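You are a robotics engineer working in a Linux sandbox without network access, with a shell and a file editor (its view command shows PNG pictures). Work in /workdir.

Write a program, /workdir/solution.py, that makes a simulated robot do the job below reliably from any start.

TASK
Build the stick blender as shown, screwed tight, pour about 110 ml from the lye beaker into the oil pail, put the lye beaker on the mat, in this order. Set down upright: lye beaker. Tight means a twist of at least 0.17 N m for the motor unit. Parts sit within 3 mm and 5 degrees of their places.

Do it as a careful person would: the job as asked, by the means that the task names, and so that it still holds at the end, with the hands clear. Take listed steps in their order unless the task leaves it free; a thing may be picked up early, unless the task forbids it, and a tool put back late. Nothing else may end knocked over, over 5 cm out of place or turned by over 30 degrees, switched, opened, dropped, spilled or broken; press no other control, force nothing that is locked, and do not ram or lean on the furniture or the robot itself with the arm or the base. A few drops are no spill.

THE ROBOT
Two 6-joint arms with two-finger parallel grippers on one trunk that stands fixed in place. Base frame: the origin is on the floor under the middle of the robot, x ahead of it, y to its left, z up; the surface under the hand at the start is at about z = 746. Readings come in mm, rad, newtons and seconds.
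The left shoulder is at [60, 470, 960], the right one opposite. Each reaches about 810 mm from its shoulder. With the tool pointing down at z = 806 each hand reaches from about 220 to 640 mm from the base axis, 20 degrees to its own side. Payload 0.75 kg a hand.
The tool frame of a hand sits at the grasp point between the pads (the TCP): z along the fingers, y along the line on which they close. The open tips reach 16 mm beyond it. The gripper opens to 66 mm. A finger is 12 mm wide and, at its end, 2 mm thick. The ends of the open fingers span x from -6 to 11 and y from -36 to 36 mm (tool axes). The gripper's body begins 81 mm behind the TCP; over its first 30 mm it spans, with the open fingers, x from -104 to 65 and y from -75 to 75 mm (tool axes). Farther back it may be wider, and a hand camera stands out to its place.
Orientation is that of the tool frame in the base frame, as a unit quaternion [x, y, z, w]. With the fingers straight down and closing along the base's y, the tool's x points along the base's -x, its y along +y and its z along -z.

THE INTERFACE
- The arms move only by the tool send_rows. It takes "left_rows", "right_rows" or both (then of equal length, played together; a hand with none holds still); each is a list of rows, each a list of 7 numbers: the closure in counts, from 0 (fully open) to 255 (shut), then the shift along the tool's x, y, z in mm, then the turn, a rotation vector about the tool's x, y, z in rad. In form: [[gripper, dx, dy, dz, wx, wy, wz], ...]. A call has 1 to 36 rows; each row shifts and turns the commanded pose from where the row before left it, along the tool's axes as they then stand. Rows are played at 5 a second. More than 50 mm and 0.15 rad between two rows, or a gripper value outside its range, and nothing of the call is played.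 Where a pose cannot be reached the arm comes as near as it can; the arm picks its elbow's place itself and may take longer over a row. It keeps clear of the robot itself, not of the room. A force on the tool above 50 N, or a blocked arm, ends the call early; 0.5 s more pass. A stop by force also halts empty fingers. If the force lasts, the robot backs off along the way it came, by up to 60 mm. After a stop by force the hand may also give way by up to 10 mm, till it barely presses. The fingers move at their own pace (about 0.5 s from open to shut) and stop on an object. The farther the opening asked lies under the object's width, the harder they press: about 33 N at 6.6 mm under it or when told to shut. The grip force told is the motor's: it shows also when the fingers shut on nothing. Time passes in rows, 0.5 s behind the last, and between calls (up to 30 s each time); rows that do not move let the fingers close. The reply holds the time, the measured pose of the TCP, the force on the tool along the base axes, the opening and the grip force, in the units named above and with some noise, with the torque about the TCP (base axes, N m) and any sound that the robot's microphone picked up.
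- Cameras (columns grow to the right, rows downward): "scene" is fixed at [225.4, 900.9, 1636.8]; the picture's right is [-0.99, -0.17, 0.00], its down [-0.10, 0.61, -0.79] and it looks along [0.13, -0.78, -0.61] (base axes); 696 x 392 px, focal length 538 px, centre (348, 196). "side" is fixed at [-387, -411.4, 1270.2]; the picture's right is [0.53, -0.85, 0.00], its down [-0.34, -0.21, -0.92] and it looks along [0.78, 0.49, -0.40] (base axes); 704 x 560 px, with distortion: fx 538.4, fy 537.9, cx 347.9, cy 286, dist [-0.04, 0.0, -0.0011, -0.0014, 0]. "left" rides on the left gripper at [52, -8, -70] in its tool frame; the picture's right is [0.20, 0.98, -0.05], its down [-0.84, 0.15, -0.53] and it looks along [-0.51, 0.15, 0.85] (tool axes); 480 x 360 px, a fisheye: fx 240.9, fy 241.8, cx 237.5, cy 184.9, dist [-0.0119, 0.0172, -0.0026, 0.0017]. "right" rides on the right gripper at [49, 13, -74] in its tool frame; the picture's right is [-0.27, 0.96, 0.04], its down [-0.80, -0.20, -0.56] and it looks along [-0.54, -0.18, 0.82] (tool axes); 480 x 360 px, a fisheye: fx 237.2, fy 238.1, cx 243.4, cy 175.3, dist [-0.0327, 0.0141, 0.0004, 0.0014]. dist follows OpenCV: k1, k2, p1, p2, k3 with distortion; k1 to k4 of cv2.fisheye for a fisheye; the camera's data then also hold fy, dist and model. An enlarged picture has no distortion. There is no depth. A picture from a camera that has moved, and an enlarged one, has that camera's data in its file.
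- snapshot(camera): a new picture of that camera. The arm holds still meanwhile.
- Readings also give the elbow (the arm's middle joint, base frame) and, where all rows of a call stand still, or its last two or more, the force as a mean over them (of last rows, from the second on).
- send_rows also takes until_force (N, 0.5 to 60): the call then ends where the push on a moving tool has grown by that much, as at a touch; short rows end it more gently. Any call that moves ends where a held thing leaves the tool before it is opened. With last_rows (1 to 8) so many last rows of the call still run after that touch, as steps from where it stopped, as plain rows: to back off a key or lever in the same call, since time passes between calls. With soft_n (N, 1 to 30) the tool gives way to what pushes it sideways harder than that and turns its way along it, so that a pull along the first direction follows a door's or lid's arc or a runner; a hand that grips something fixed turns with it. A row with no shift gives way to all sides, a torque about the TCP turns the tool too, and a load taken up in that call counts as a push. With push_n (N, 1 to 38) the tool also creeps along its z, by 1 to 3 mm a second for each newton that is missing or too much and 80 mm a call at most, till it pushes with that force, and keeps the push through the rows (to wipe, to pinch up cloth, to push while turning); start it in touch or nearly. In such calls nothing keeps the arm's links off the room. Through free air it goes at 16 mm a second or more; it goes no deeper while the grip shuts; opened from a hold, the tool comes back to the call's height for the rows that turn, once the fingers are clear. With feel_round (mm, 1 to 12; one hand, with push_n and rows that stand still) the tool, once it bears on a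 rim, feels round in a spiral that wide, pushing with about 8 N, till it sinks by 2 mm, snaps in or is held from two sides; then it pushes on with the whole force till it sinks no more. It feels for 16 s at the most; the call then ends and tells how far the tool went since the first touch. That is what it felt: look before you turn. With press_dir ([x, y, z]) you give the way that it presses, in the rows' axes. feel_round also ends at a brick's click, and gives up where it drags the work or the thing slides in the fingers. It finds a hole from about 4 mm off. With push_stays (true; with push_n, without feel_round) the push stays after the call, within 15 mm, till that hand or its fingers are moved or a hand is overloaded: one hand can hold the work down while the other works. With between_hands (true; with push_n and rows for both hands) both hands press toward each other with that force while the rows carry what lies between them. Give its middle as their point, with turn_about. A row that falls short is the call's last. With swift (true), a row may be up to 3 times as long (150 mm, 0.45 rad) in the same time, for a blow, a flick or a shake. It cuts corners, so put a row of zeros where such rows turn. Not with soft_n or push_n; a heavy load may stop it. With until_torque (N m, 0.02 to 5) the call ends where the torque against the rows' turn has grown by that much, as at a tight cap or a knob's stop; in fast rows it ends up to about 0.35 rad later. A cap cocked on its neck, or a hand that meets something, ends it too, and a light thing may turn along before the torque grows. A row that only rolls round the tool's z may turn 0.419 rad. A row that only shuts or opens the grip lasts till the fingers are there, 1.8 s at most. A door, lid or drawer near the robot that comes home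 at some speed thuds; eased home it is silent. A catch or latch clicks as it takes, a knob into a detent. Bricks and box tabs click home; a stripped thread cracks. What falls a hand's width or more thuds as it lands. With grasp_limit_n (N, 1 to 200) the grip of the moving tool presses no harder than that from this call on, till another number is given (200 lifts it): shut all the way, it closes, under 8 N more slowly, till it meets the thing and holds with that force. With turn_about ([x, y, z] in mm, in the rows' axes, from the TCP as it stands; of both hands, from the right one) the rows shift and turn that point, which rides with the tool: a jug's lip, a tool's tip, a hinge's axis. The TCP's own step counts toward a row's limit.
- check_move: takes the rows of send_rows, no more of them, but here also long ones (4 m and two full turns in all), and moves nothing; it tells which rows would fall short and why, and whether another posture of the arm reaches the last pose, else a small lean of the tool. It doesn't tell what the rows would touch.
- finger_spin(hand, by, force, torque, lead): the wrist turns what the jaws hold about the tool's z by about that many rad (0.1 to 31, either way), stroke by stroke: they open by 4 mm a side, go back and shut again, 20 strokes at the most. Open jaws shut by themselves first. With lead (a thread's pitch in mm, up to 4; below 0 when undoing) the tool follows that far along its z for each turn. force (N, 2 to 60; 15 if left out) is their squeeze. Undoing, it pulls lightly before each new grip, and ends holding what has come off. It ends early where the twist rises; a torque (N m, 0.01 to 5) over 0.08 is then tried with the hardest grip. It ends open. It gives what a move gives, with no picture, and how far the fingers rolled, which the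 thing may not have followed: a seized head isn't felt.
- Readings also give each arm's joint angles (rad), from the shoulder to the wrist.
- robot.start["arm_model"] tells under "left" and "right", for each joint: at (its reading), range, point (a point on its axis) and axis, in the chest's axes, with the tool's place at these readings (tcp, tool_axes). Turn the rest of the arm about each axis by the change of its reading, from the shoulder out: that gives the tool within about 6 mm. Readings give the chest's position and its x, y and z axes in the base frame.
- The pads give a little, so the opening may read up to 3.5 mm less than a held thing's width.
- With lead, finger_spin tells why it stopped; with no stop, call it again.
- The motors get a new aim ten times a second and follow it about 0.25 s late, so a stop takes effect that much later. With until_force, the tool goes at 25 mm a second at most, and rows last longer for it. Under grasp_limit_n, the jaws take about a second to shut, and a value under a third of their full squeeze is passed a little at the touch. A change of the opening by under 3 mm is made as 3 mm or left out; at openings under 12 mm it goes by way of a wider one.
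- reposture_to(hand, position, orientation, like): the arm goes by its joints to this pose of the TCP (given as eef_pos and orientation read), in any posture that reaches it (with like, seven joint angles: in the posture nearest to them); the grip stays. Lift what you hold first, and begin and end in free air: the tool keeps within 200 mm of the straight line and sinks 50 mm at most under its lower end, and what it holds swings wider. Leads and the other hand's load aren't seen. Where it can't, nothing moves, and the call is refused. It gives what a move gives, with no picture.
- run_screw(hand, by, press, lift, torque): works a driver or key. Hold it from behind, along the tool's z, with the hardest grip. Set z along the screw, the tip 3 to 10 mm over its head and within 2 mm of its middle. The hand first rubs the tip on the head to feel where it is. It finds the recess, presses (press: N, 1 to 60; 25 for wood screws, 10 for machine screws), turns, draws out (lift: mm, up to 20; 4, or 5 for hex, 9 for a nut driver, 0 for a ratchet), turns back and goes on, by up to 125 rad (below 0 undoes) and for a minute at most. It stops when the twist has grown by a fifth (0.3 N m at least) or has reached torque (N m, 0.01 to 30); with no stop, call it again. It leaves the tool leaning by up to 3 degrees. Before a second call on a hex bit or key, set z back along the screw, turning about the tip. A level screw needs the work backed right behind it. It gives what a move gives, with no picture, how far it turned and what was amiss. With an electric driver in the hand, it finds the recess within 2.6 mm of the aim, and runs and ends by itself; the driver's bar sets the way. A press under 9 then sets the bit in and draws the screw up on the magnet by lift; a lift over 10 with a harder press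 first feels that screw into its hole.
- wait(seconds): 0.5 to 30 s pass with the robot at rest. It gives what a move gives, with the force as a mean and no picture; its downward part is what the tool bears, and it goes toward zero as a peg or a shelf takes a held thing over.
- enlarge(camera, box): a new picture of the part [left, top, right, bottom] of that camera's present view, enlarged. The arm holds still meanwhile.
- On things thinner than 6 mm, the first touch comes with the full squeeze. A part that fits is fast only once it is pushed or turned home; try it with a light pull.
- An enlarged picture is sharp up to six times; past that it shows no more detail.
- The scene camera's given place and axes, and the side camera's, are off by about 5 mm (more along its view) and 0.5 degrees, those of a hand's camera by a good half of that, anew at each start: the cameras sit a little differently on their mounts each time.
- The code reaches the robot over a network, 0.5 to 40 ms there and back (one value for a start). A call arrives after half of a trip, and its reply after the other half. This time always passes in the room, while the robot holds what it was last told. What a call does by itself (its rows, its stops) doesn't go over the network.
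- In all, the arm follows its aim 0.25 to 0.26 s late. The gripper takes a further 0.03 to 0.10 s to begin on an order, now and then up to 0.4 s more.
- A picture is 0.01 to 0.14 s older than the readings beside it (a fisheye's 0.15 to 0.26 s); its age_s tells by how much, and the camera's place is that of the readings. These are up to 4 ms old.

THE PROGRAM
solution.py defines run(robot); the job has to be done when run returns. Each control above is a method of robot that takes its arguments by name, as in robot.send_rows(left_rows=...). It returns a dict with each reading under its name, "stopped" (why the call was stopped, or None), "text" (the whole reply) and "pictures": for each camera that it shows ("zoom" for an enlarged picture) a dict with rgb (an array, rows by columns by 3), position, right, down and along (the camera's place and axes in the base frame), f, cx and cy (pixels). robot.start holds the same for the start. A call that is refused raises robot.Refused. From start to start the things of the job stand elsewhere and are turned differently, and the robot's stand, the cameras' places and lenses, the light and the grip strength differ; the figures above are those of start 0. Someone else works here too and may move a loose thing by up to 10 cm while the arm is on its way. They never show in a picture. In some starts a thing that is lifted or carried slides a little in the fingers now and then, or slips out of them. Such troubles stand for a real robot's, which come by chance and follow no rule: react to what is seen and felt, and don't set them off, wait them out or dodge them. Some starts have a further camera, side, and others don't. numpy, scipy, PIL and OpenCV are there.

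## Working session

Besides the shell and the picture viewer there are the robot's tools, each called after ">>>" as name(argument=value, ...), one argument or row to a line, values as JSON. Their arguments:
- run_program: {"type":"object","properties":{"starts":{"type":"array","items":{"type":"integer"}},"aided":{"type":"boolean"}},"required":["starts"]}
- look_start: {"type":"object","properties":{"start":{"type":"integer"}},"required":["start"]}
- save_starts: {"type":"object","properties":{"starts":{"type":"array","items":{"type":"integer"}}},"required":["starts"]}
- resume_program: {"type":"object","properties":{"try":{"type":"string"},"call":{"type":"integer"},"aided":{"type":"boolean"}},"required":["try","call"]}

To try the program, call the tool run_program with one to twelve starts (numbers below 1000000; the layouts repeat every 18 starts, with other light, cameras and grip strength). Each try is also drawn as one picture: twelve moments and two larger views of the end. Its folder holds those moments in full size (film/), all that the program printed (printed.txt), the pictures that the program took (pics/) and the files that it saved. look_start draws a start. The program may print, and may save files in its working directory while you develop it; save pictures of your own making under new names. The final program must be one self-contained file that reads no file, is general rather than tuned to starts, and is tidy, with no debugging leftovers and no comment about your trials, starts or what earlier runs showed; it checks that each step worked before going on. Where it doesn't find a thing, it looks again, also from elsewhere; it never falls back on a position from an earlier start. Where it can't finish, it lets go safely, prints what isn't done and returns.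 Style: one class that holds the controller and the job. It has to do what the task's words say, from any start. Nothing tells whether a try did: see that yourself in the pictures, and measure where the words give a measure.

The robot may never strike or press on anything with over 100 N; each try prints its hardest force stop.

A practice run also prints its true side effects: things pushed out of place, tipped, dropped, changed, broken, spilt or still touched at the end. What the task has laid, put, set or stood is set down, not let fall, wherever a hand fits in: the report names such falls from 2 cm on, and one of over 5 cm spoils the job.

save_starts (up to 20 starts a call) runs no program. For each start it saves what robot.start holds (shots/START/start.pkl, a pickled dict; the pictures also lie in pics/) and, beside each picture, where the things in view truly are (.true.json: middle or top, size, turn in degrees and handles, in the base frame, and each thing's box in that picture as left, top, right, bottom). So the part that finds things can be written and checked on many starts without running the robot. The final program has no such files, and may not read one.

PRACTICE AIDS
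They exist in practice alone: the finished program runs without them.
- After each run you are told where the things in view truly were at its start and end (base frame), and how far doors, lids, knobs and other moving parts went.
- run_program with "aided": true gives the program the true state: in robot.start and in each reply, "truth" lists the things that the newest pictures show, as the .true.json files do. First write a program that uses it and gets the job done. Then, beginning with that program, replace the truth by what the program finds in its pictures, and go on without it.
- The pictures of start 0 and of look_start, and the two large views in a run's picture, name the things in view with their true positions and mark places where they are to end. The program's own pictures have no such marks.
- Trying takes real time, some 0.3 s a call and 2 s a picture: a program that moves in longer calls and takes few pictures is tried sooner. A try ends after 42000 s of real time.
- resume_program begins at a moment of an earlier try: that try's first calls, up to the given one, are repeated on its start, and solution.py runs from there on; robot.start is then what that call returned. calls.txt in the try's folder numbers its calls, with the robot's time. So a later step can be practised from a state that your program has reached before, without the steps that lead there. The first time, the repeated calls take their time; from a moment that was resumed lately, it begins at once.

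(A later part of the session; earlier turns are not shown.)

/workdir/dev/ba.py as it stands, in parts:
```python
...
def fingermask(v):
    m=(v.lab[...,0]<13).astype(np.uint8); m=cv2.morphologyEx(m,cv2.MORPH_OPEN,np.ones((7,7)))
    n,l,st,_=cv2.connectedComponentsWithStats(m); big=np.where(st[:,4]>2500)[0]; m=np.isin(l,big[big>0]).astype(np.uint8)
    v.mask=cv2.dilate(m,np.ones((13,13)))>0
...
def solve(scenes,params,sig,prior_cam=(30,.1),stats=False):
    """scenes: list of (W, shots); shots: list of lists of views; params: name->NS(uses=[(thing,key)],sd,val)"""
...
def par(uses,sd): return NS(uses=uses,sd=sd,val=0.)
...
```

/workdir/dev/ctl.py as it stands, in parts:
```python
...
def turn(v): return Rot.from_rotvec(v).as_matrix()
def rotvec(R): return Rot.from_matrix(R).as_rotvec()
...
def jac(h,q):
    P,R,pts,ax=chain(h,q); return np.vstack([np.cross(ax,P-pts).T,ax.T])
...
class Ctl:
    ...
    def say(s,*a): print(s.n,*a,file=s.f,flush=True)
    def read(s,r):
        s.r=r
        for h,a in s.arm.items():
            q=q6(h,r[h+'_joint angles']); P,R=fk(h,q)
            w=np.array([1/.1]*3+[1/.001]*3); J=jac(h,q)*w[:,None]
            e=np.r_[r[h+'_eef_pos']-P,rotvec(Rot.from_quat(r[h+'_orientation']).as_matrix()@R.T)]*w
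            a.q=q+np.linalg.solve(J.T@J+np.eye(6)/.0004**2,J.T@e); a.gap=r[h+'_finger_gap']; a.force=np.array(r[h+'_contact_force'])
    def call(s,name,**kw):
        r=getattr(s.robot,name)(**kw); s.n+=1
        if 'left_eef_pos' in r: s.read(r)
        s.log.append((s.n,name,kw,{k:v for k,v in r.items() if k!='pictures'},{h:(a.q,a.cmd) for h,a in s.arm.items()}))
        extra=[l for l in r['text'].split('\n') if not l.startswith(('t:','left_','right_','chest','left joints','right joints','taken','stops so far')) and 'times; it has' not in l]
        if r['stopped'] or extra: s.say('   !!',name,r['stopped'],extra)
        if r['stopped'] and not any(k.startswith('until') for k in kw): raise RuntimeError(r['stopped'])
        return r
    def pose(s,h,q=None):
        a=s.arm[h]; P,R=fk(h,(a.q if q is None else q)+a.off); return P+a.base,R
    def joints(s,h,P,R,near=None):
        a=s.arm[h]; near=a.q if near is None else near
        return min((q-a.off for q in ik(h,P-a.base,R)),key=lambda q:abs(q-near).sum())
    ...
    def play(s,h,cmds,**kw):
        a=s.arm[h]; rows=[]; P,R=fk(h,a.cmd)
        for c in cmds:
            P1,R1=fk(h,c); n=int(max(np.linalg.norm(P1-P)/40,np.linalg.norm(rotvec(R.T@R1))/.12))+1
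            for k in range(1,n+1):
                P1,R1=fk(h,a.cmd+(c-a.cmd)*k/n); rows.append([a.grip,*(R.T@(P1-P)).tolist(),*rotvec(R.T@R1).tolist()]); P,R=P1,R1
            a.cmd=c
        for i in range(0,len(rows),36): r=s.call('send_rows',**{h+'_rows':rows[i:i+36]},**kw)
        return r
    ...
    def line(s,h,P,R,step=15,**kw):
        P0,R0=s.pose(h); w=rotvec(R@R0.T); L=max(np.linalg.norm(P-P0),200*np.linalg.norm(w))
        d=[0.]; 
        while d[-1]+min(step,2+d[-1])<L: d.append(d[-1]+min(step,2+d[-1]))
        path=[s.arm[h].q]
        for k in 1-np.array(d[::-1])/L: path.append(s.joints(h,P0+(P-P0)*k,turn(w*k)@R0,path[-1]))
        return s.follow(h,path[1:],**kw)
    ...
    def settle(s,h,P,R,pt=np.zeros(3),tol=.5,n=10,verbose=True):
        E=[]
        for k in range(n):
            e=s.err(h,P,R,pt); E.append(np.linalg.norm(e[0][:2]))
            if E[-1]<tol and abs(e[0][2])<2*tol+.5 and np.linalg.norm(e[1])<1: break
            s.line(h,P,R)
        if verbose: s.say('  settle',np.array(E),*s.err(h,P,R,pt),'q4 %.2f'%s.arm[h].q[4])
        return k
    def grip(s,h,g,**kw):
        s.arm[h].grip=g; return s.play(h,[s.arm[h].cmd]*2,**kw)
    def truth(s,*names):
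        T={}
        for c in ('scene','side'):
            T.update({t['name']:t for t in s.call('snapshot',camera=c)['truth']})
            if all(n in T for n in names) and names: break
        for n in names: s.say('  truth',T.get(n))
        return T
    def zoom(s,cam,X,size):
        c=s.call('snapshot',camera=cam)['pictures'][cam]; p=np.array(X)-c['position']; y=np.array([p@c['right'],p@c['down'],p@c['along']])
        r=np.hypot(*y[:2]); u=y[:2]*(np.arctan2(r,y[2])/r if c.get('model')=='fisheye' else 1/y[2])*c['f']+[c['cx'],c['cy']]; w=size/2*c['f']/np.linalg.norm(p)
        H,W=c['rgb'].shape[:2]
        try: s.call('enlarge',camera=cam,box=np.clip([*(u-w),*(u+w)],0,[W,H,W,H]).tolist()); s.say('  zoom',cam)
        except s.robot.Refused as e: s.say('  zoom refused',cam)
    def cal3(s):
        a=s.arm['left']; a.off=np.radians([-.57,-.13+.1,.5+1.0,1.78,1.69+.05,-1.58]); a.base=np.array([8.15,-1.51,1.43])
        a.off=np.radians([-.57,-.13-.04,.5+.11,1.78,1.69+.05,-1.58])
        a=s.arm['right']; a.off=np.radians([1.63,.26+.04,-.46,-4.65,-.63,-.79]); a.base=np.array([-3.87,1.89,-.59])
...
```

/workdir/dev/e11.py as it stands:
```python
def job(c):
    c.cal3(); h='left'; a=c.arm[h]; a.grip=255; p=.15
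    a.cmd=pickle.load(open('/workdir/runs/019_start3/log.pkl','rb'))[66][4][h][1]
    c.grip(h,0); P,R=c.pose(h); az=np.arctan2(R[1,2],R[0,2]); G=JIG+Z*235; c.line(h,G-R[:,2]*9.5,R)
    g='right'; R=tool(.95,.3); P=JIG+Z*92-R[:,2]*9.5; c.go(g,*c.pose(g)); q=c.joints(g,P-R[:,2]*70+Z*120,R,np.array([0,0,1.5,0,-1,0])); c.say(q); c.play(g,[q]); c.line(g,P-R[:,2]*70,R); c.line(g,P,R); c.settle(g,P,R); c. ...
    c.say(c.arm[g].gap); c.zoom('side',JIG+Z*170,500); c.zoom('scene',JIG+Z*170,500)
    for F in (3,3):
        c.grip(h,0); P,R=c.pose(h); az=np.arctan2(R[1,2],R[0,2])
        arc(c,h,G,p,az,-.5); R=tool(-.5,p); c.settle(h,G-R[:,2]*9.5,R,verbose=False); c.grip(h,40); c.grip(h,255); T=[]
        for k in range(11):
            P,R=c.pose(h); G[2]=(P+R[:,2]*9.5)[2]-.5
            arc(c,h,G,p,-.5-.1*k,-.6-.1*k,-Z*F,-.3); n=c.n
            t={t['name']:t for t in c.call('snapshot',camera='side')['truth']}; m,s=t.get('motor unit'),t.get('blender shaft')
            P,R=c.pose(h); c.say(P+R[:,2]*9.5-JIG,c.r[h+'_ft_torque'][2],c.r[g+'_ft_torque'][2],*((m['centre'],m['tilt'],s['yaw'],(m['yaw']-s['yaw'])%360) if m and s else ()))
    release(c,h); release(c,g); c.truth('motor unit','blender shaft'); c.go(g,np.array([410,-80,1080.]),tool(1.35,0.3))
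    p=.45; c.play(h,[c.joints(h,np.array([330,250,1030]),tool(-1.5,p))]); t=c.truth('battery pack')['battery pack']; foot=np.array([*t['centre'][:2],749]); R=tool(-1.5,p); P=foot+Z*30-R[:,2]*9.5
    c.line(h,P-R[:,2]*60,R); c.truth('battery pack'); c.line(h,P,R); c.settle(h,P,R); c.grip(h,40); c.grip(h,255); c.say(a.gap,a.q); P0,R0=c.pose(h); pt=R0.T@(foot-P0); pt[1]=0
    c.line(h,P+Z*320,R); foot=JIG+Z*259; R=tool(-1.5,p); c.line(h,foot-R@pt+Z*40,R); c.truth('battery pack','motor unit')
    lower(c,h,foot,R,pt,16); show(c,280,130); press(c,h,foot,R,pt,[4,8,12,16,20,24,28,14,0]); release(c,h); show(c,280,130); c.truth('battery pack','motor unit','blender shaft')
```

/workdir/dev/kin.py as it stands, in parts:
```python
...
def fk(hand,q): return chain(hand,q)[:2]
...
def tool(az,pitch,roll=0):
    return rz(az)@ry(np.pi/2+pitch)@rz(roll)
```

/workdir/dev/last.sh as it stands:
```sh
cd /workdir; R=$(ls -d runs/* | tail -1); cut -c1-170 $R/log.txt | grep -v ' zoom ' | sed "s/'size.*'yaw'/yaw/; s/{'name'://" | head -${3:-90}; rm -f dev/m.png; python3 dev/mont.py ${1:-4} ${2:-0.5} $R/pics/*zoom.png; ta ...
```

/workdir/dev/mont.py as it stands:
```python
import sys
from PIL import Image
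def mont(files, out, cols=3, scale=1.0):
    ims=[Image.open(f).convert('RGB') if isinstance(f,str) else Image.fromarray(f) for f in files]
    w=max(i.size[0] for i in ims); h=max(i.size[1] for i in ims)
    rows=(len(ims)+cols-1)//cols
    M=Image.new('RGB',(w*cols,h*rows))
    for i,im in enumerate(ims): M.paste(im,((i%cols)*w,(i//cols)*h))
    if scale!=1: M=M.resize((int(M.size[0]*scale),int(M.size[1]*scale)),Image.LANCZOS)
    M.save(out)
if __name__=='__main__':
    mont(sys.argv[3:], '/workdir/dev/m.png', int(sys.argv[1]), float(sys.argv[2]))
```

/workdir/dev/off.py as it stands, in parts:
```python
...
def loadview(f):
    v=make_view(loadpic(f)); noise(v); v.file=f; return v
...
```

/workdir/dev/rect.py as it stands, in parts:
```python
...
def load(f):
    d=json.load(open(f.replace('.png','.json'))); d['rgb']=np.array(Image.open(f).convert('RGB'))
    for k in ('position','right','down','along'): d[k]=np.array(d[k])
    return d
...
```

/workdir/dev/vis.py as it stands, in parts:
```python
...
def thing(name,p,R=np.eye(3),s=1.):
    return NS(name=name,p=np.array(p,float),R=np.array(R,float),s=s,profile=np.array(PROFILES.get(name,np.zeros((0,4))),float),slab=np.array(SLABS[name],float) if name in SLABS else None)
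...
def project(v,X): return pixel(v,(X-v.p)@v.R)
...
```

```bash
cd /workdir && python3 - <<'E'
s=open('dev/ctl.py').read()
s=s.replace("P1,R1=fk(h,c); n=int(max(np.linalg.norm(P1-P)/40,np.linalg.norm(rotvec(R.T@R1))/.12))+1","n=int(max(max(np.linalg.norm(v[:3])/42,np.linalg.norm(v[3:])/.125) for v in (jac(h,q)@(c-a.cmd) for q in np.linspace(a.cmd,c,7))))+1")
open('dev/ctl.py','w').write(s)
E
sed -i 's/R=tool(.95,.3)/R=tool(.7,.2)/' dev/e11.py; cat dev/kin.py dev/ctl.py dev/lib6.py dev/e11.py > solution.py; sed -i 's/zoom.png;/zoom.png 2>\/dev\/null;/' dev/last.sh
```

```text
(no output)
```

>>> resume_program(
  try="019_start3",
  call=322,
  aided=true,
)

```text
start 3: the program ran to its end; ended at 490 s after 147 calls; force stops 0; side effects: none; picture: runs/021_start3/film.png
truly, at the start (base frame, mm): beater rod middle [270.0, 382.0, 822.0], turned 62.0 degrees; blender shaft middle [263.0, 10.0, 819.0], turned -174.0 degrees; drive coupling middle [425.0, 392.0, 759.0], turned 95.0 degrees; motor unit middle [454.0, 273.0, 776.0], turned -17.0 degrees; battery pack middle [300.0, 90.0, 773.0], turned -52.0 degrees; lye beaker middle [345.0, -174.0, 797.0], turned 52.0 degrees; oil pail middle [483.0, -119.0, 797.0], turned 90.0 degrees; mat top [520.0, -259.0, 752.0], turned -80.0 degrees
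truly, at the end (base frame, mm): blender shaft middle [442.0, 82.0, 835.0], turned -53.0 degrees; motor unit middle [442.0, 82.0, 956.0], turned -79.0 degrees; battery pack middle [442.0, 82.0, 1033.0], turned -52.0 degrees; lye beaker middle [345.0, -174.0, 797.0], turned 52.0 degrees; oil pail middle [483.0, -119.0, 797.0], turned 90.0 degrees; mat top [520.0, -259.0, 752.0], turned -80.0 degrees; leaflet middle [740.0, 91.0, 878.0], turned -73.0 degrees
```

```bash
bash /workdir/dev/last.sh 3 .75
```

```text
3 [ 1.1   0.43  1.82  0.87 -0.6  -0.58]
7   settle [0.8  0.07] [-0.07 -0.   -0.34] [-0.03  0.   -0.09] q4 -0.68
9 23.7
26 [  0.69   0.79 235.05] 0.32 0.03 [442.0, 84.0, 956.0] 0 52.0 345.0
28 [  0.33   1.2  234.87] 0.38 -0.02 [442.0, 84.0, 956.0] 0 52.0 340.0
30 [  0.15   1.11 235.  ] 0.27 -0.08 [442.0, 84.0, 956.0] 0 52.0 335.0
32 [  1.03   0.71 234.79] 0.55 -0.2 [443.0, 84.0, 956.0] 0 48.0 333.0
34 [ -0.05   0.77 234.69] 0.53 -0.24 [442.0, 83.0, 956.0] 0 42.0 333.0
36 [  0.24   0.67 234.7 ] 0.49 -0.08 [442.0, 83.0, 956.0] 0 36.0 334.0
38 [ -0.24   0.55 234.72] 0.39 -0.08 [442.0, 83.0, 956.0] 0 31.0 333.0
40 [  0.07   0.1  234.71] 0.38 -0.1 [442.0, 83.0, 956.0] 0 25.0 333.0
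42 [ -0.35   0.07 234.83] 0.59 -0.33 [442.0, 83.0, 956.0] 0 19.0 333.0
44 [  0.59  -0.53 234.92] 0.86 -0.59 [443.0, 82.0, 956.0] 0 13.0 334.0
46 [ -0.75  -1.21 234.75] 0.9 -0.65 [442.0, 82.0, 956.0] 0 8.0 333.0
60 [ -1.3   -2.06 235.11] 0.83 -0.72 [441.0, 81.0, 956.0] 0 4.0 333.0
62 [ -4.19  -4.29 235.37] 0.68 -0.71 [438.0, 79.0, 957.0] 1 -2.0 333.0
64 [ -5.96  -6.34 235.76] 0.37 -0.51 [437.0, 77.0, 957.0] 2 -8.0 333.0
66 [ -6.75  -7.51 235.61] 0.71 -0.6 [436.0, 76.0, 957.0] 2 -14.0 333.0
68 [ -7.61  -9.2  236.71] 0.84 -0.71 [436.0, 75.0, 958.0] 3 -20.0 333.0
70 [ -7.97  -8.73 237.12] 0.27 -0.2 [435.0, 75.0, 959.0] 3 -26.0 334.0
72 [ -5.5   -6.48 236.39] 0.31 -0.23 [437.0, 77.0, 958.0] 2 -31.0 334.0
74 [ -4.31  -4.67 235.57] 0.63 -0.33 [439.0, 79.0, 957.0] 1 -36.0 334.0
76 [ -2.48  -3.81 234.93] 0.5 -0.51 [440.0, 80.0, 956.0] 1 -42.0 334.0
78 [ -2.66  -3.46 234.55] 0.9 -0.47 [440.0, 80.0, 956.0] 1 -47.0 333.0
80 [ -4.61  -5.21 234.88] 0.57 -0.12 [438.0, 78.0, 957.0] 2 -53.0 333.0
93   truth  'motor unit', 'centre': [441.0, 82.0, 956.0], yaw: -79.0, 'tilt': 0, 'foot_top_z': [893.0, 1018.0]}
93   truth  'blender shaft', 'centre': [441.0, 82.0, 835.0], yaw: -53.0, 'tilt': 0, 'foot_top_z': [765.0, 905.0]}
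96   truth  'battery pack', 'centre': [300.0, 90.0, 773.0], yaw: -52.0, 'tilt': 0, 'foot_top_z': [749.0, 797.0]}
98   truth  'battery pack', 'centre': [300.0, 90.0, 773.0], yaw: -52.0, 'tilt': 0, 'foot_top_z': [749.0, 797.0]}
105   settle [0.92 0.54 2.03 2.35 1.38 1.79 0.42] [ 0.36 -0.21  1.29] [-0.1   0.31  0.35] q4 -1.01
107 52.3 [-0.7   0.65  2.27  0.83 -1.01 -0.15]
110   truth  'battery pack', 'centre': [443.0, 82.0, 1068.0], yaw: -53.0, 'tilt': 1, 'foot_top_z': [1044.0, 1092.0]}
110   truth  'motor unit', 'centre': [441.0, 82.0, 956.0], yaw: -79.0, 'tilt': 0, 'foot_top_z': [893.0, 1018.0]}
114   settle [1.05 0.55 0.68 0.42] [-0.41 -0.11 -0.75] [0.08 0.36 0.07] q4 -0.96
115   lower 14 [ 0.14  1.15 10.57] [ 0.36 -0.05  0.25] [ 2.9 -1.   3.4]
116   lower 12 [ 0.22  0.8  11.06] [ 0.19 -0.17  0.2 ] [-7.5  4.5 -0.4]
117   lower 10 [ 0.61  0.04 11.06] [-0.05 -0.43  0.06] [-5.3  3.2 -0.1]
118   lower 8 [-0.25  0.04  7.38] [ 0.01 -0.15 -0.03] [-2.9 -1.4  1.8]
119   lower 6 [-0.22  0.02  7.04] [ 0.03 -0.12 -0.03] [ 0.1 -0.7  3.5]
120   lower 4 [ 0.06 -0.26  4.86] [-0.17 -0.02  0.13] [ 1.4 -0.4  4. ]
121   lower 2 [-0.46 -0.18  2.37] [-0.16  0.02  0.02] [ 1.1 -0.9  4.4]
122   lower 0 [-0.59 -0.53  1.27] [-0.36 -0.02  0.04] [ 1.1 -1.4  5.1]
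123   lower -2 [ 0.4  -0.63  1.26] [-0.5  -0.02  0.38] [ 3.  -1.5  8. ]
128   press 4 [-0.12 -0.72  1.05] [-0.31  0.15  0.13] [-11.    4.4   2.5] 52.3
129   press 8 [-0.09 -1.11  1.18] [-0.17  0.04 -0.06] [-10.6   4.4   4.5] 52.3
130   press 12 [-0.16 -1.27  1.01] [-0.32  0.06 -0.03] [ 5.8 -3.  17.1] 52.3
131   press 16 [-0.05 -1.34  0.82] [-0.31  0.24  0.13] [ 1.   0.2 18.5] 52.3
132   press 20 [ 0.21 -1.4   0.71] [-0.39  0.01  0.1 ] [ 3.  -0.8 21.2] 52.3
133   press 24 [ 0.13 -1.32  0.54] [-0.39  0.26  0.23] [ 2.4 -4.6 23.8] 52.3
134    !! send_rows None ['heard: snap']
134   press 28 [-0.42 -1.33 -0.72] [-0.14  0.3   0.09] [ 2.2 -1.6 24.4] 52.3
135   press 14 [-0.53 -1.21 -0.33] [-0.16  0.26  0.1 ] [ 0.9 -2.1 17.2] 52.3
136   press 0 [-0.67 -1.11 -0.19] [-0.17  0.28  0.05] [ 4.1 -2.5  6.9] 52.3
147   truth  'battery pack', 'centre': [442.0, 82.0, 1033.0], yaw: -52.0, 'tilt': 0, 'foot_top_z': [1009.0, 1057.0]}
147   truth  'motor unit', 'centre': [442.0, 82.0, 956.0], yaw: -79.0, 'tilt': 0, 'foot_top_z': [893.0, 1018.0]}
147   truth  'blender shaft', 'centre': [442.0, 82.0, 835.0], yaw: -53.0, 'tilt': 0, 'foot_top_z': [765.0, 905.0]}
469 489.5 s snapshot
```

View /workdir/dev/m.png

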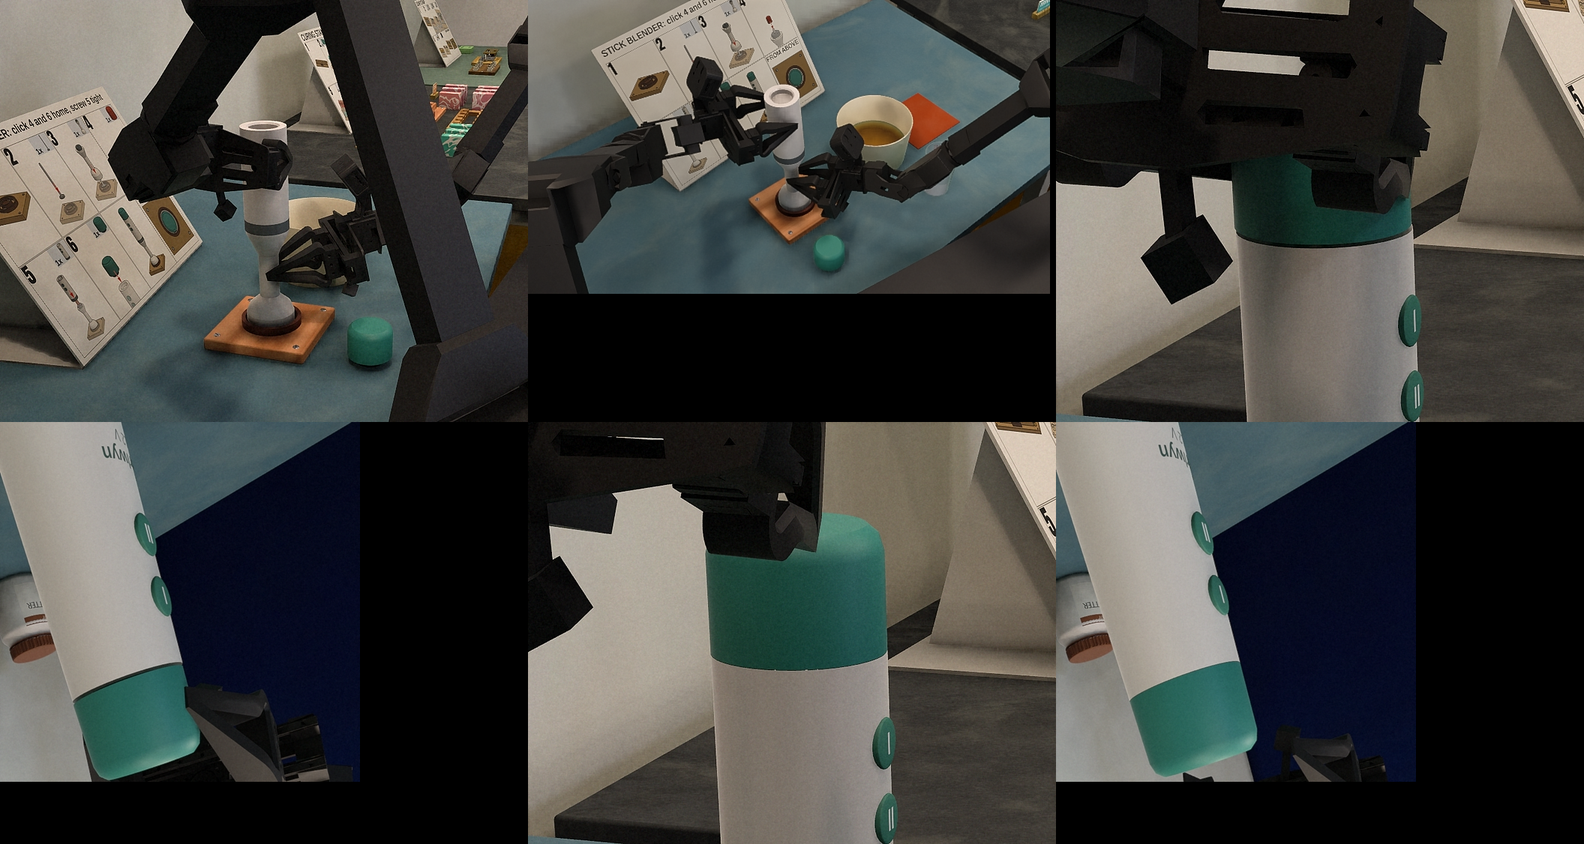

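```bash
cd /workdir
cat > dev/e12.py <<'E'
def job(c):
    c.cal3(); h='right'; a=c.arm[h]; L=pickle.load(open('/workdir/runs/021_start3/log.pkl','rb'))[-1][4]
    for g in c.arm: c.arm[g].cmd=L[g][1]
    g='left'; c.play(g,[c.joints(g,np.array([330,200,1100]),tool(-1.2,.8),np.array([0,0,1.5,0,1,0]))]); c.play(g,[c.joints(g,np.array([340,-20,1020]),tool(-.8,.9))])
    t=c.truth('lye beaker')['lye beaker']; foot=np.array([*t['centre'][:2],749]); PAIL=np.array([483,-119,749.]); az=np.radians(75); p=.35; R=tool(az,p); G=foot+Z*55; P=G-R[:,2]*9.5
    c.play(h,[c.joints(h,P-R[:,2]*70+Z*200,R,np.array([0,0,1.5,0,-1,0]))]); c.line(h,P-R[:,2]*70,R); c.truth('lye beaker')
    for cam in ('right','left','side','scene'): c.zoom(cam,G,150)
    c.line(h,P,R); c.settle(h,P,R); c.grip(h,30); c.grip(h,255,grasp_limit_n=20); c.say(a.gap,a.q); P0,R0=c.pose(h)
    side=np.array([np.sin(az),-np.cos(az),0]); lip=R0.T@(foot+Z*95+side*28-P0); axis=np.cross(Z,side)
    c.line(h,P+Z*115,R); c.zoom(h,G+Z*115,130)
    for deg in (0,20,30,35,40,45,50,55,60,65,70,40,0):
        R1=turn(axis*np.radians(deg))@R0; c.line(h,PAIL-side*20+Z*(95+45+70*np.cos(np.radians(deg))**2)-R1@lip,R1,step=8)
        if deg>25:
            c.say(deg,a.q); c.zoom('left',PAIL+Z*100,240); c.call('wait',seconds=3); c.zoom('left',PAIL+Z*100,240); c.truth('lye beaker')
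    G=np.array([520,-259,752+55]); P=G-R[:,2]*9.5; c.line(h,P+Z*110,R); c.line(h,P+Z*10,R); c.line(h,P-Z*2,R,learn=False); c.grip(h,0); c.line(h,P-R[:,2]*70,R); c.zoom(h,G,150); c.line(h,P-R[:,2]*70+Z*150,R)
E
cat dev/kin.py dev/ctl.py dev/lib6.py dev/e12.py > solution.py
```

```text
(no output)
```

>>> resume_program(
  try="021_start3",
  call=469,
  aided=true,
)

```text
start 3: the program ran to its end; ended at 598 s after 101 calls; force stops 0; side effects: none; picture: runs/022_start3/film.png
truly, at the start (base frame, mm): beater rod middle [270.0, 382.0, 822.0], turned 62.0 degrees; blender shaft middle [263.0, 10.0, 819.0], turned -174.0 degrees; drive coupling middle [425.0, 392.0, 759.0], turned 95.0 degrees; motor unit middle [454.0, 273.0, 776.0], turned -17.0 degrees; battery pack middle [300.0, 90.0, 773.0], turned -52.0 degrees; lye beaker middle [345.0, -174.0, 797.0], turned 52.0 degrees; oil pail middle [483.0, -119.0, 797.0], turned 90.0 degrees; mat top [520.0, -259.0, 752.0], turned -80.0 degrees
truly, at the end (base frame, mm): blender shaft middle [442.0, 82.0, 835.0], turned -53.0 degrees; motor unit middle [442.0, 82.0, 956.0], turned -79.0 degrees; battery pack middle [442.0, 82.0, 1033.0], turned -52.0 degrees; lye beaker middle [520.0, -260.0, 800.0], turned 52.0 degrees; oil pail middle [483.0, -119.0, 797.0], turned 90.0 degrees; mat top [520.0, -259.0, 752.0], turned -80.0 degrees; leaflet middle [740.0, 91.0, 878.0], turned -73.0 degrees
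```

```bash
bash /workdir/dev/last.sh 3 .75; cd /workdir; R=$(ls -d runs/* | tail -1); F=($R/pics/*zoom.png); python3 dev/mont.py 3 .75 ${F[@]:0:5} ${F[-1]}; cp dev/m.png dev/m2.png;  python3 dev/mont.py 6 .55 ${F[@]:5:18}
```

```text
3   truth  'lye beaker', 'centre': [345.0, -174.0, 797.0], yaw: 52.0, 'tilt': 0, 'foot_top_z': [749.0, 844.0]}
6   truth  'lye beaker', 'centre': [345.0, -174.0, 797.0], yaw: 52.0, 'tilt': 0, 'foot_top_z': [749.0, 844.0]}
15   settle [0.24] [-0.1   0.22  0.19] [-0.03  0.22 -0.1 ] q4 -1.12
17 53.5 [ 0.39  0.6   2.41 -0.85 -1.12  0.13]
23 30 [ 0.42  0.44  1.96 -1.31 -0.98  1.34]
29   truth  'lye beaker', 'centre': [418.0, -101.0, 913.0], yaw: 55.0, 'tilt': 30, 'foot_top_z': [854.0, 973.0]}
30 35 [ 0.42  0.46  1.95 -1.32 -1.01  1.42]
36   truth  'lye beaker', 'centre': [415.0, -100.0, 913.0], yaw: 56.0, 'tilt': 35, 'foot_top_z': [853.0, 973.0]}
37 40 [ 0.41  0.48  1.94 -1.32 -1.05  1.5 ]
43   truth  'lye beaker', 'centre': [414.0, -101.0, 911.0], yaw: 57.0, 'tilt': 40, 'foot_top_z': [851.0, 971.0]}
44 45 [ 0.4   0.5   1.93 -1.32 -1.09  1.57]
50   truth  'lye beaker', 'centre': [412.0, -100.0, 910.0], yaw: 58.0, 'tilt': 45, 'foot_top_z': [850.0, 969.0]}
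51 50 [ 0.39  0.53  1.91 -1.32 -1.12  1.63]
57   truth  'lye beaker', 'centre': [412.0, -100.0, 908.0], yaw: 60.0, 'tilt': 50, 'foot_top_z': [850.0, 967.0]}
58 55 [ 0.39  0.54  1.9  -1.32 -1.15  1.71]
64   truth  'lye beaker', 'centre': [410.0, -100.0, 907.0], yaw: 61.0, 'tilt': 55, 'foot_top_z': [850.0, 965.0]}
65 60 [ 0.38  0.57  1.89 -1.32 -1.2   1.78]
71   truth  'lye beaker', 'centre': [410.0, -99.0, 906.0], yaw: 63.0, 'tilt': 60, 'foot_top_z': [851.0, 962.0]}
72 65 [ 0.38  0.59  1.88 -1.31 -1.22  1.85]
78   truth  'lye beaker', 'centre': [411.0, -100.0, 907.0], yaw: 64.0, 'tilt': 65, 'foot_top_z': [853.0, 960.0]}
79 70 [ 0.37  0.61  1.86 -1.3  -1.26  1.93]
85   truth  'lye beaker', 'centre': [411.0, -99.0, 908.0], yaw: 67.0, 'tilt': 70, 'foot_top_z': [857.0, 958.0]}
86 40 [ 0.4   0.48  1.93 -1.32 -1.06  1.5 ]
92   truth  'lye beaker', 'centre': [414.0, -101.0, 913.0], yaw: 57.0, 'tilt': 40, 'foot_top_z': [853.0, 973.0]}
570 597.9 s send_rows
```

View /workdir/dev/m2.png

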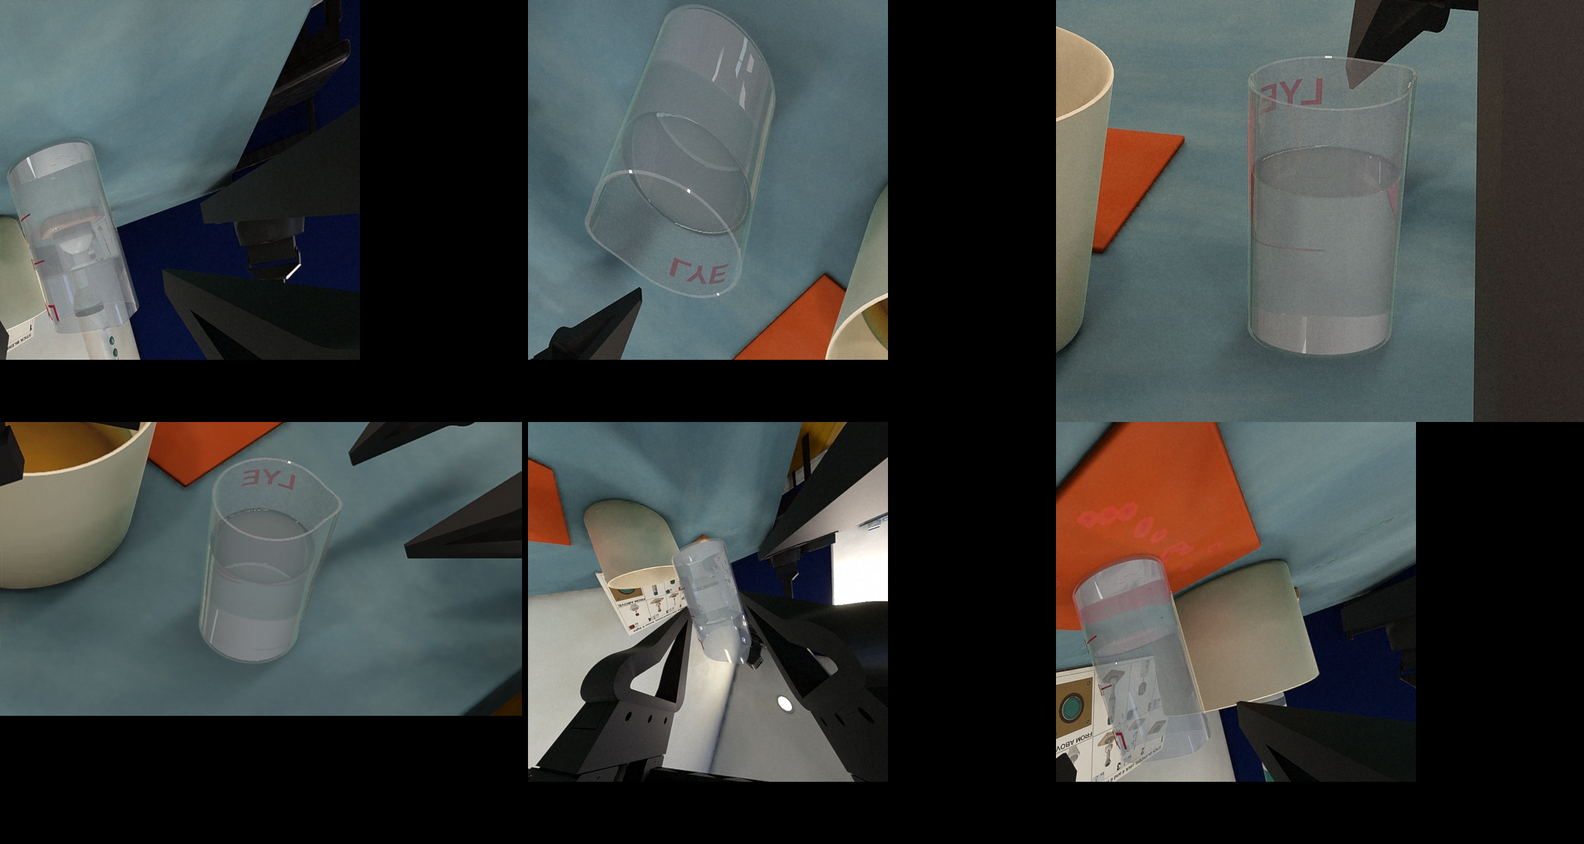

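View /workdir/dev/m.png

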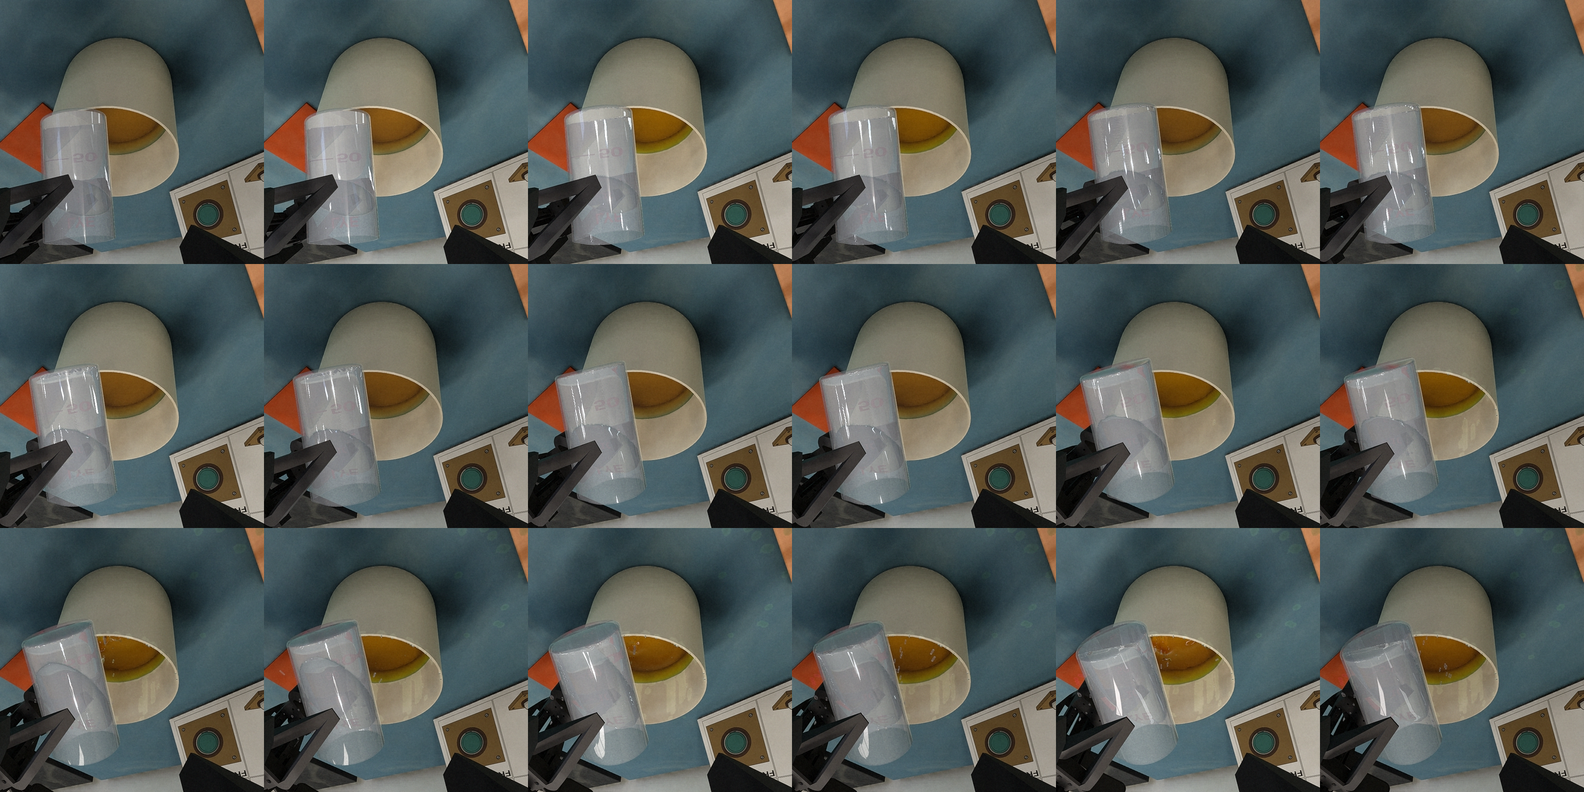

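```bash
cd /workdir
cat > dev/e13.py <<'E'
def job(c):
    c.cal3(); h='right'; a=c.arm[h]; L=pickle.load(open('/workdir/runs/022_start3/log.pkl','rb'))[-1][4]
    for g in c.arm: c.arm[g].cmd=L[g][1]
    PAIL=np.array([483,-119,749.]); B=np.array([520,-260,752.])
    c.zoom('left',PAIL+Z*70,190)
    for az,p,d in ((0,.9,110),(.5,1.2,120)):
        R=tool(az,p); look=tool(az,p-.3)[:,2]; P=B+Z*50-look*(d+70)-R@[49,13,-74]; c.play(h,[c.joints(h,P,R,np.array([0,0,1.5,0,1,0]))]); c.call('wait',seconds=.5); c.zoom(h,B+Z*50,130)
    c.play(h,[c.joints(h,np.array([430,-160,960]),tool(.6,1.4))]); c.call('wait',seconds=.5); c.zoom(h,PAIL+Z*70,190); c.zoom('scene',B+Z*50,200); c.zoom('scene',PAIL+Z*50,260)
E
cat dev/kin.py dev/ctl.py dev/lib6.py dev/e13.py > solution.py
```

```text
(no output)
```

>>> resume_program(
  try="022_start3",
  call=570,
  aided=true,
)

```text
start 3: the program ran to its end; ended at 608 s after 18 calls; force stops 0; side effects: none; picture: runs/023_start3/film.png
truly, at the start (base frame, mm): beater rod middle [270.0, 382.0, 822.0], turned 62.0 degrees; blender shaft middle [263.0, 10.0, 819.0], turned -174.0 degrees; drive coupling middle [425.0, 392.0, 759.0], turned 95.0 degrees; motor unit middle [454.0, 273.0, 776.0], turned -17.0 degrees; battery pack middle [300.0, 90.0, 773.0], turned -52.0 degrees; lye beaker middle [345.0, -174.0, 797.0], turned 52.0 degrees; oil pail middle [483.0, -119.0, 797.0], turned 90.0 degrees; mat top [520.0, -259.0, 752.0], turned -80.0 degrees
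truly, at the end (base frame, mm): blender shaft middle [442.0, 82.0, 835.0], turned -53.0 degrees; motor unit middle [442.0, 82.0, 956.0], turned -79.0 degrees; battery pack middle [442.0, 82.0, 1033.0], turned -52.0 degrees; lye beaker middle [520.0, -260.0, 800.0], turned 52.0 degrees; oil pail middle [483.0, -119.0, 797.0], turned 90.0 degrees; mat top [520.0, -259.0, 752.0], turned -80.0 degrees; leaflet middle [740.0, 91.0, 878.0], turned -73.0 degrees
```

```bash
bash /workdir/dev/last.sh 3 .75; cd /workdir; python3 - <<'E'
import pickle
L=pickle.load(open('/workdir/runs/022_start3/log.pkl','rb'))
print([t for t in L[91][3]['truth'] if 'beaker' in t['name'] or 'pail' in t['name']]); print(L[80][3].keys())
E
```

```text
588 608.4 s enlarge
[{'name': 'lye beaker', 'centre': [414.0, -101.0, 913.0], 'size': [57.0, 56.0, 95.0], 'yaw': 57.0, 'tilt': 40, 'foot_top_z': [853.0, 973.0]}, {'name': 'oil pail', 'centre': [483.0, -119.0, 797.0], 'size': [148.0, 148.0, 95.0], 'yaw': 90.0, 'tilt': 0, 'foot_top_z': [749.0, 845.0]}]
dict_keys(['stopped', 'text', '2.16 times; it has an f, cx and cy of its own', 'truth'])
```

View /workdir/dev/m.png

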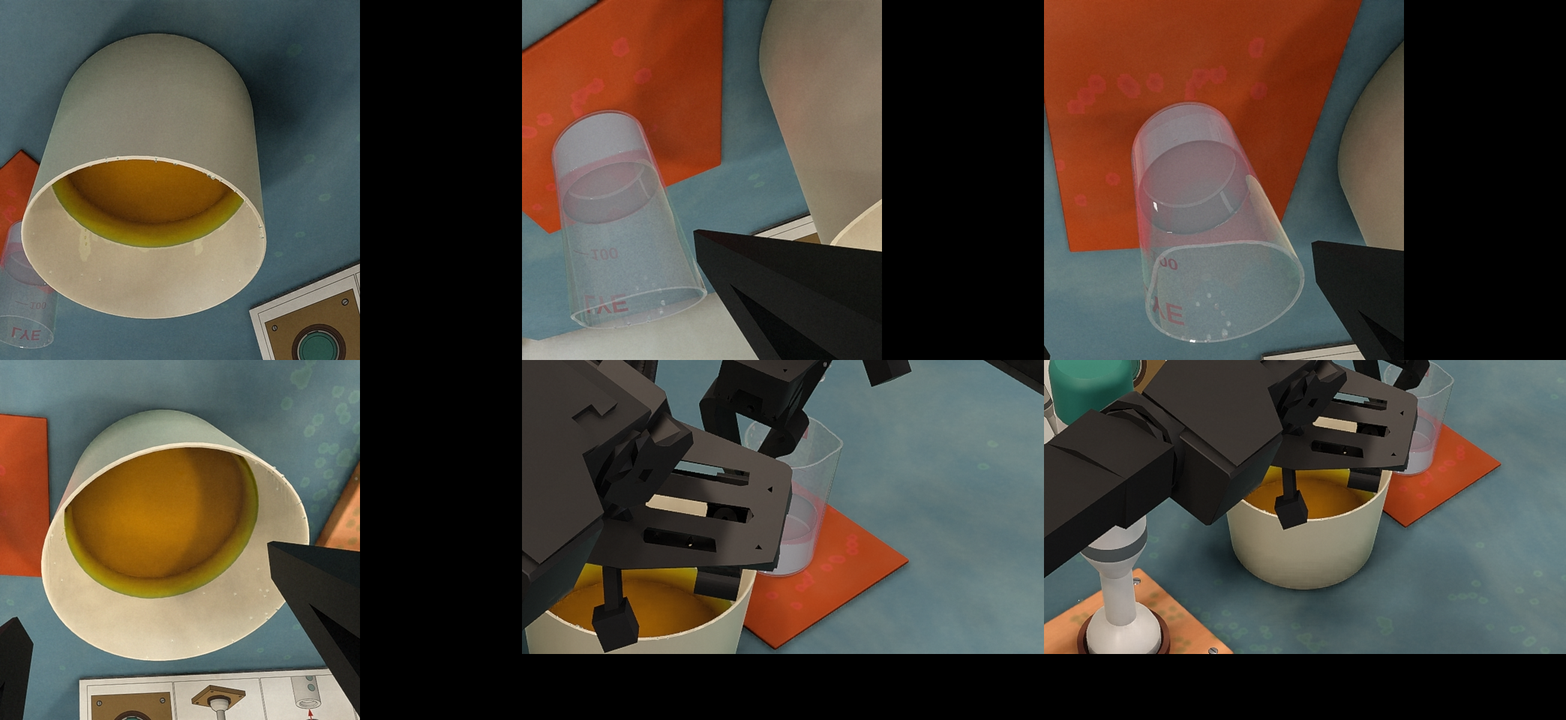

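```bash
cd /workdir/dev && cat > t7.py <<'E'
from ba import *
def fit(f,t):
    v=loadview(f); fingermask(v); P={k:par([(t,k)],5) for k in 'xyz'}
    for sg in (6,4,3,2,1.5,1.5): solve([([t],[[v]])],P,sg,prior_cam=(.01,1e-5))
    return v
def unwrap(v,t,r0,r1,zs):
    a=np.arctan2(*(t.p-v.p)[1::-1])+np.radians(np.arange(-180,180,1.)); r=r0+(r1-r0)*zs/95.3
    X=t.p+np.stack([r[:,None]*np.cos(a),r[:,None]*np.sin(a),zs[:,None]+0*a],-1); u=project(v,X).astype(np.float32)
    return cv2.remap(v.rgb,u,None,cv2.INTER_LINEAR),cv2.remap(v.lab,u,None,cv2.INTER_LINEAR)
F=sorted(glob.glob('../runs/022_start3/pics/*zoom.png')); G=sorted(glob.glob('../runs/023_start3/pics/*zoom.png'))
zs=np.arange(100,0,-.25); ims=[]
t=thing('pail',[483,-119,749]); fit(G[0],t); print(t.p)
for f in F[5:27]+[G[0],G[3]]:
    v=loadview(f) if f!=G[3] else fit(f,t)
    im,lab=unwrap(v,t,62,72,zs); c=lab[:,195:225,2]; d=cv2.GaussianBlur(c,(0,0),1.5); d=np.diff(d,axis=0)[100:]; print(os.path.basename(f),np.percentile(zs[100+d.argmax(0)],[25,50,75]))
    if f in(F[5],G[0],G[3]): ims.append(im)
for f,p in ((F[1],[345,-174,749]),(F[2],[345,-174,749]),(F[3],[345,-174,749]),(G[1],[520,-260,752]),(G[2],[520,-260,752])):
    t=thing('beaker',p); v=loadview(f)
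    if f in (F[2],F[3]):
        for sg in (14,10,8): solve([([t],[[v]])],{k:par([(t,k)],10) for k in 'xyz'},sg,prior_cam=(.01,1e-5))
    v=fit(f,t); print(t.p); im=unwrap(v,t,23.8,26.5,zs)[0]; ims.append(np.clip((im-np.median(im,(0,1)))*3+128,0,255).astype(np.uint8))
for im in ims:
    for z in range(10,100,10): im[(100-z)*4,:12]=255; cv2.putText(im,str(z),(14,(100-z)*4+4),0,.35,(255,255,0))
mont(ims,'m.png',4)
E
python3 t7.py
```

```text
[ 481.64 -119.27  750.41]
546_zoom.png [31.94 35.12 37.06]
549_zoom.png [33.31 34.38 36.94]
553_zoom.png [32.81 34.88 36.94]
556_zoom.png [32.62 34.88 36.94]
560_zoom.png [33.06 34.5  37.12]
563_zoom.png [31.75 34.75 36.38]
567_zoom.png [32.56 35.25 36.69]
570_zoom.png [32.75 34.62 36.19]
574_zoom.png [32.81 35.25 36.69]
577_zoom.png [31.56 35.25 36.  ]
581_zoom.png [33.31 35.38 37.19]
584_zoom.png [33.31 35.38 37.44]
588_zoom.png [33.62 35.62 37.69]
591_zoom.png [34.81 36.62 38.44]
595_zoom.png [36.25 37.75 39.69]
598_zoom.png [36.31 38.38 40.12]
602_zoom.png [37.5  39.62 41.44]
605_zoom.png [37.75 40.12 41.44]
609_zoom.png [37.56 40.12 41.69]
612_zoom.png [37.56 40.12 41.69]
621_zoom.png [43.   58.38 61.75]
629_zoom.png [38.   40.12 41.94]
642_zoom.png [36.56 38.12 39.75]
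[ 344.93 -173.97  749.23]
[ 345.07 -181.1   747.05]
[ 346.63 -173.99  756.29]
[ 519.43 -260.75  751.28]
[ 518.9  -260.9   753.51]
```

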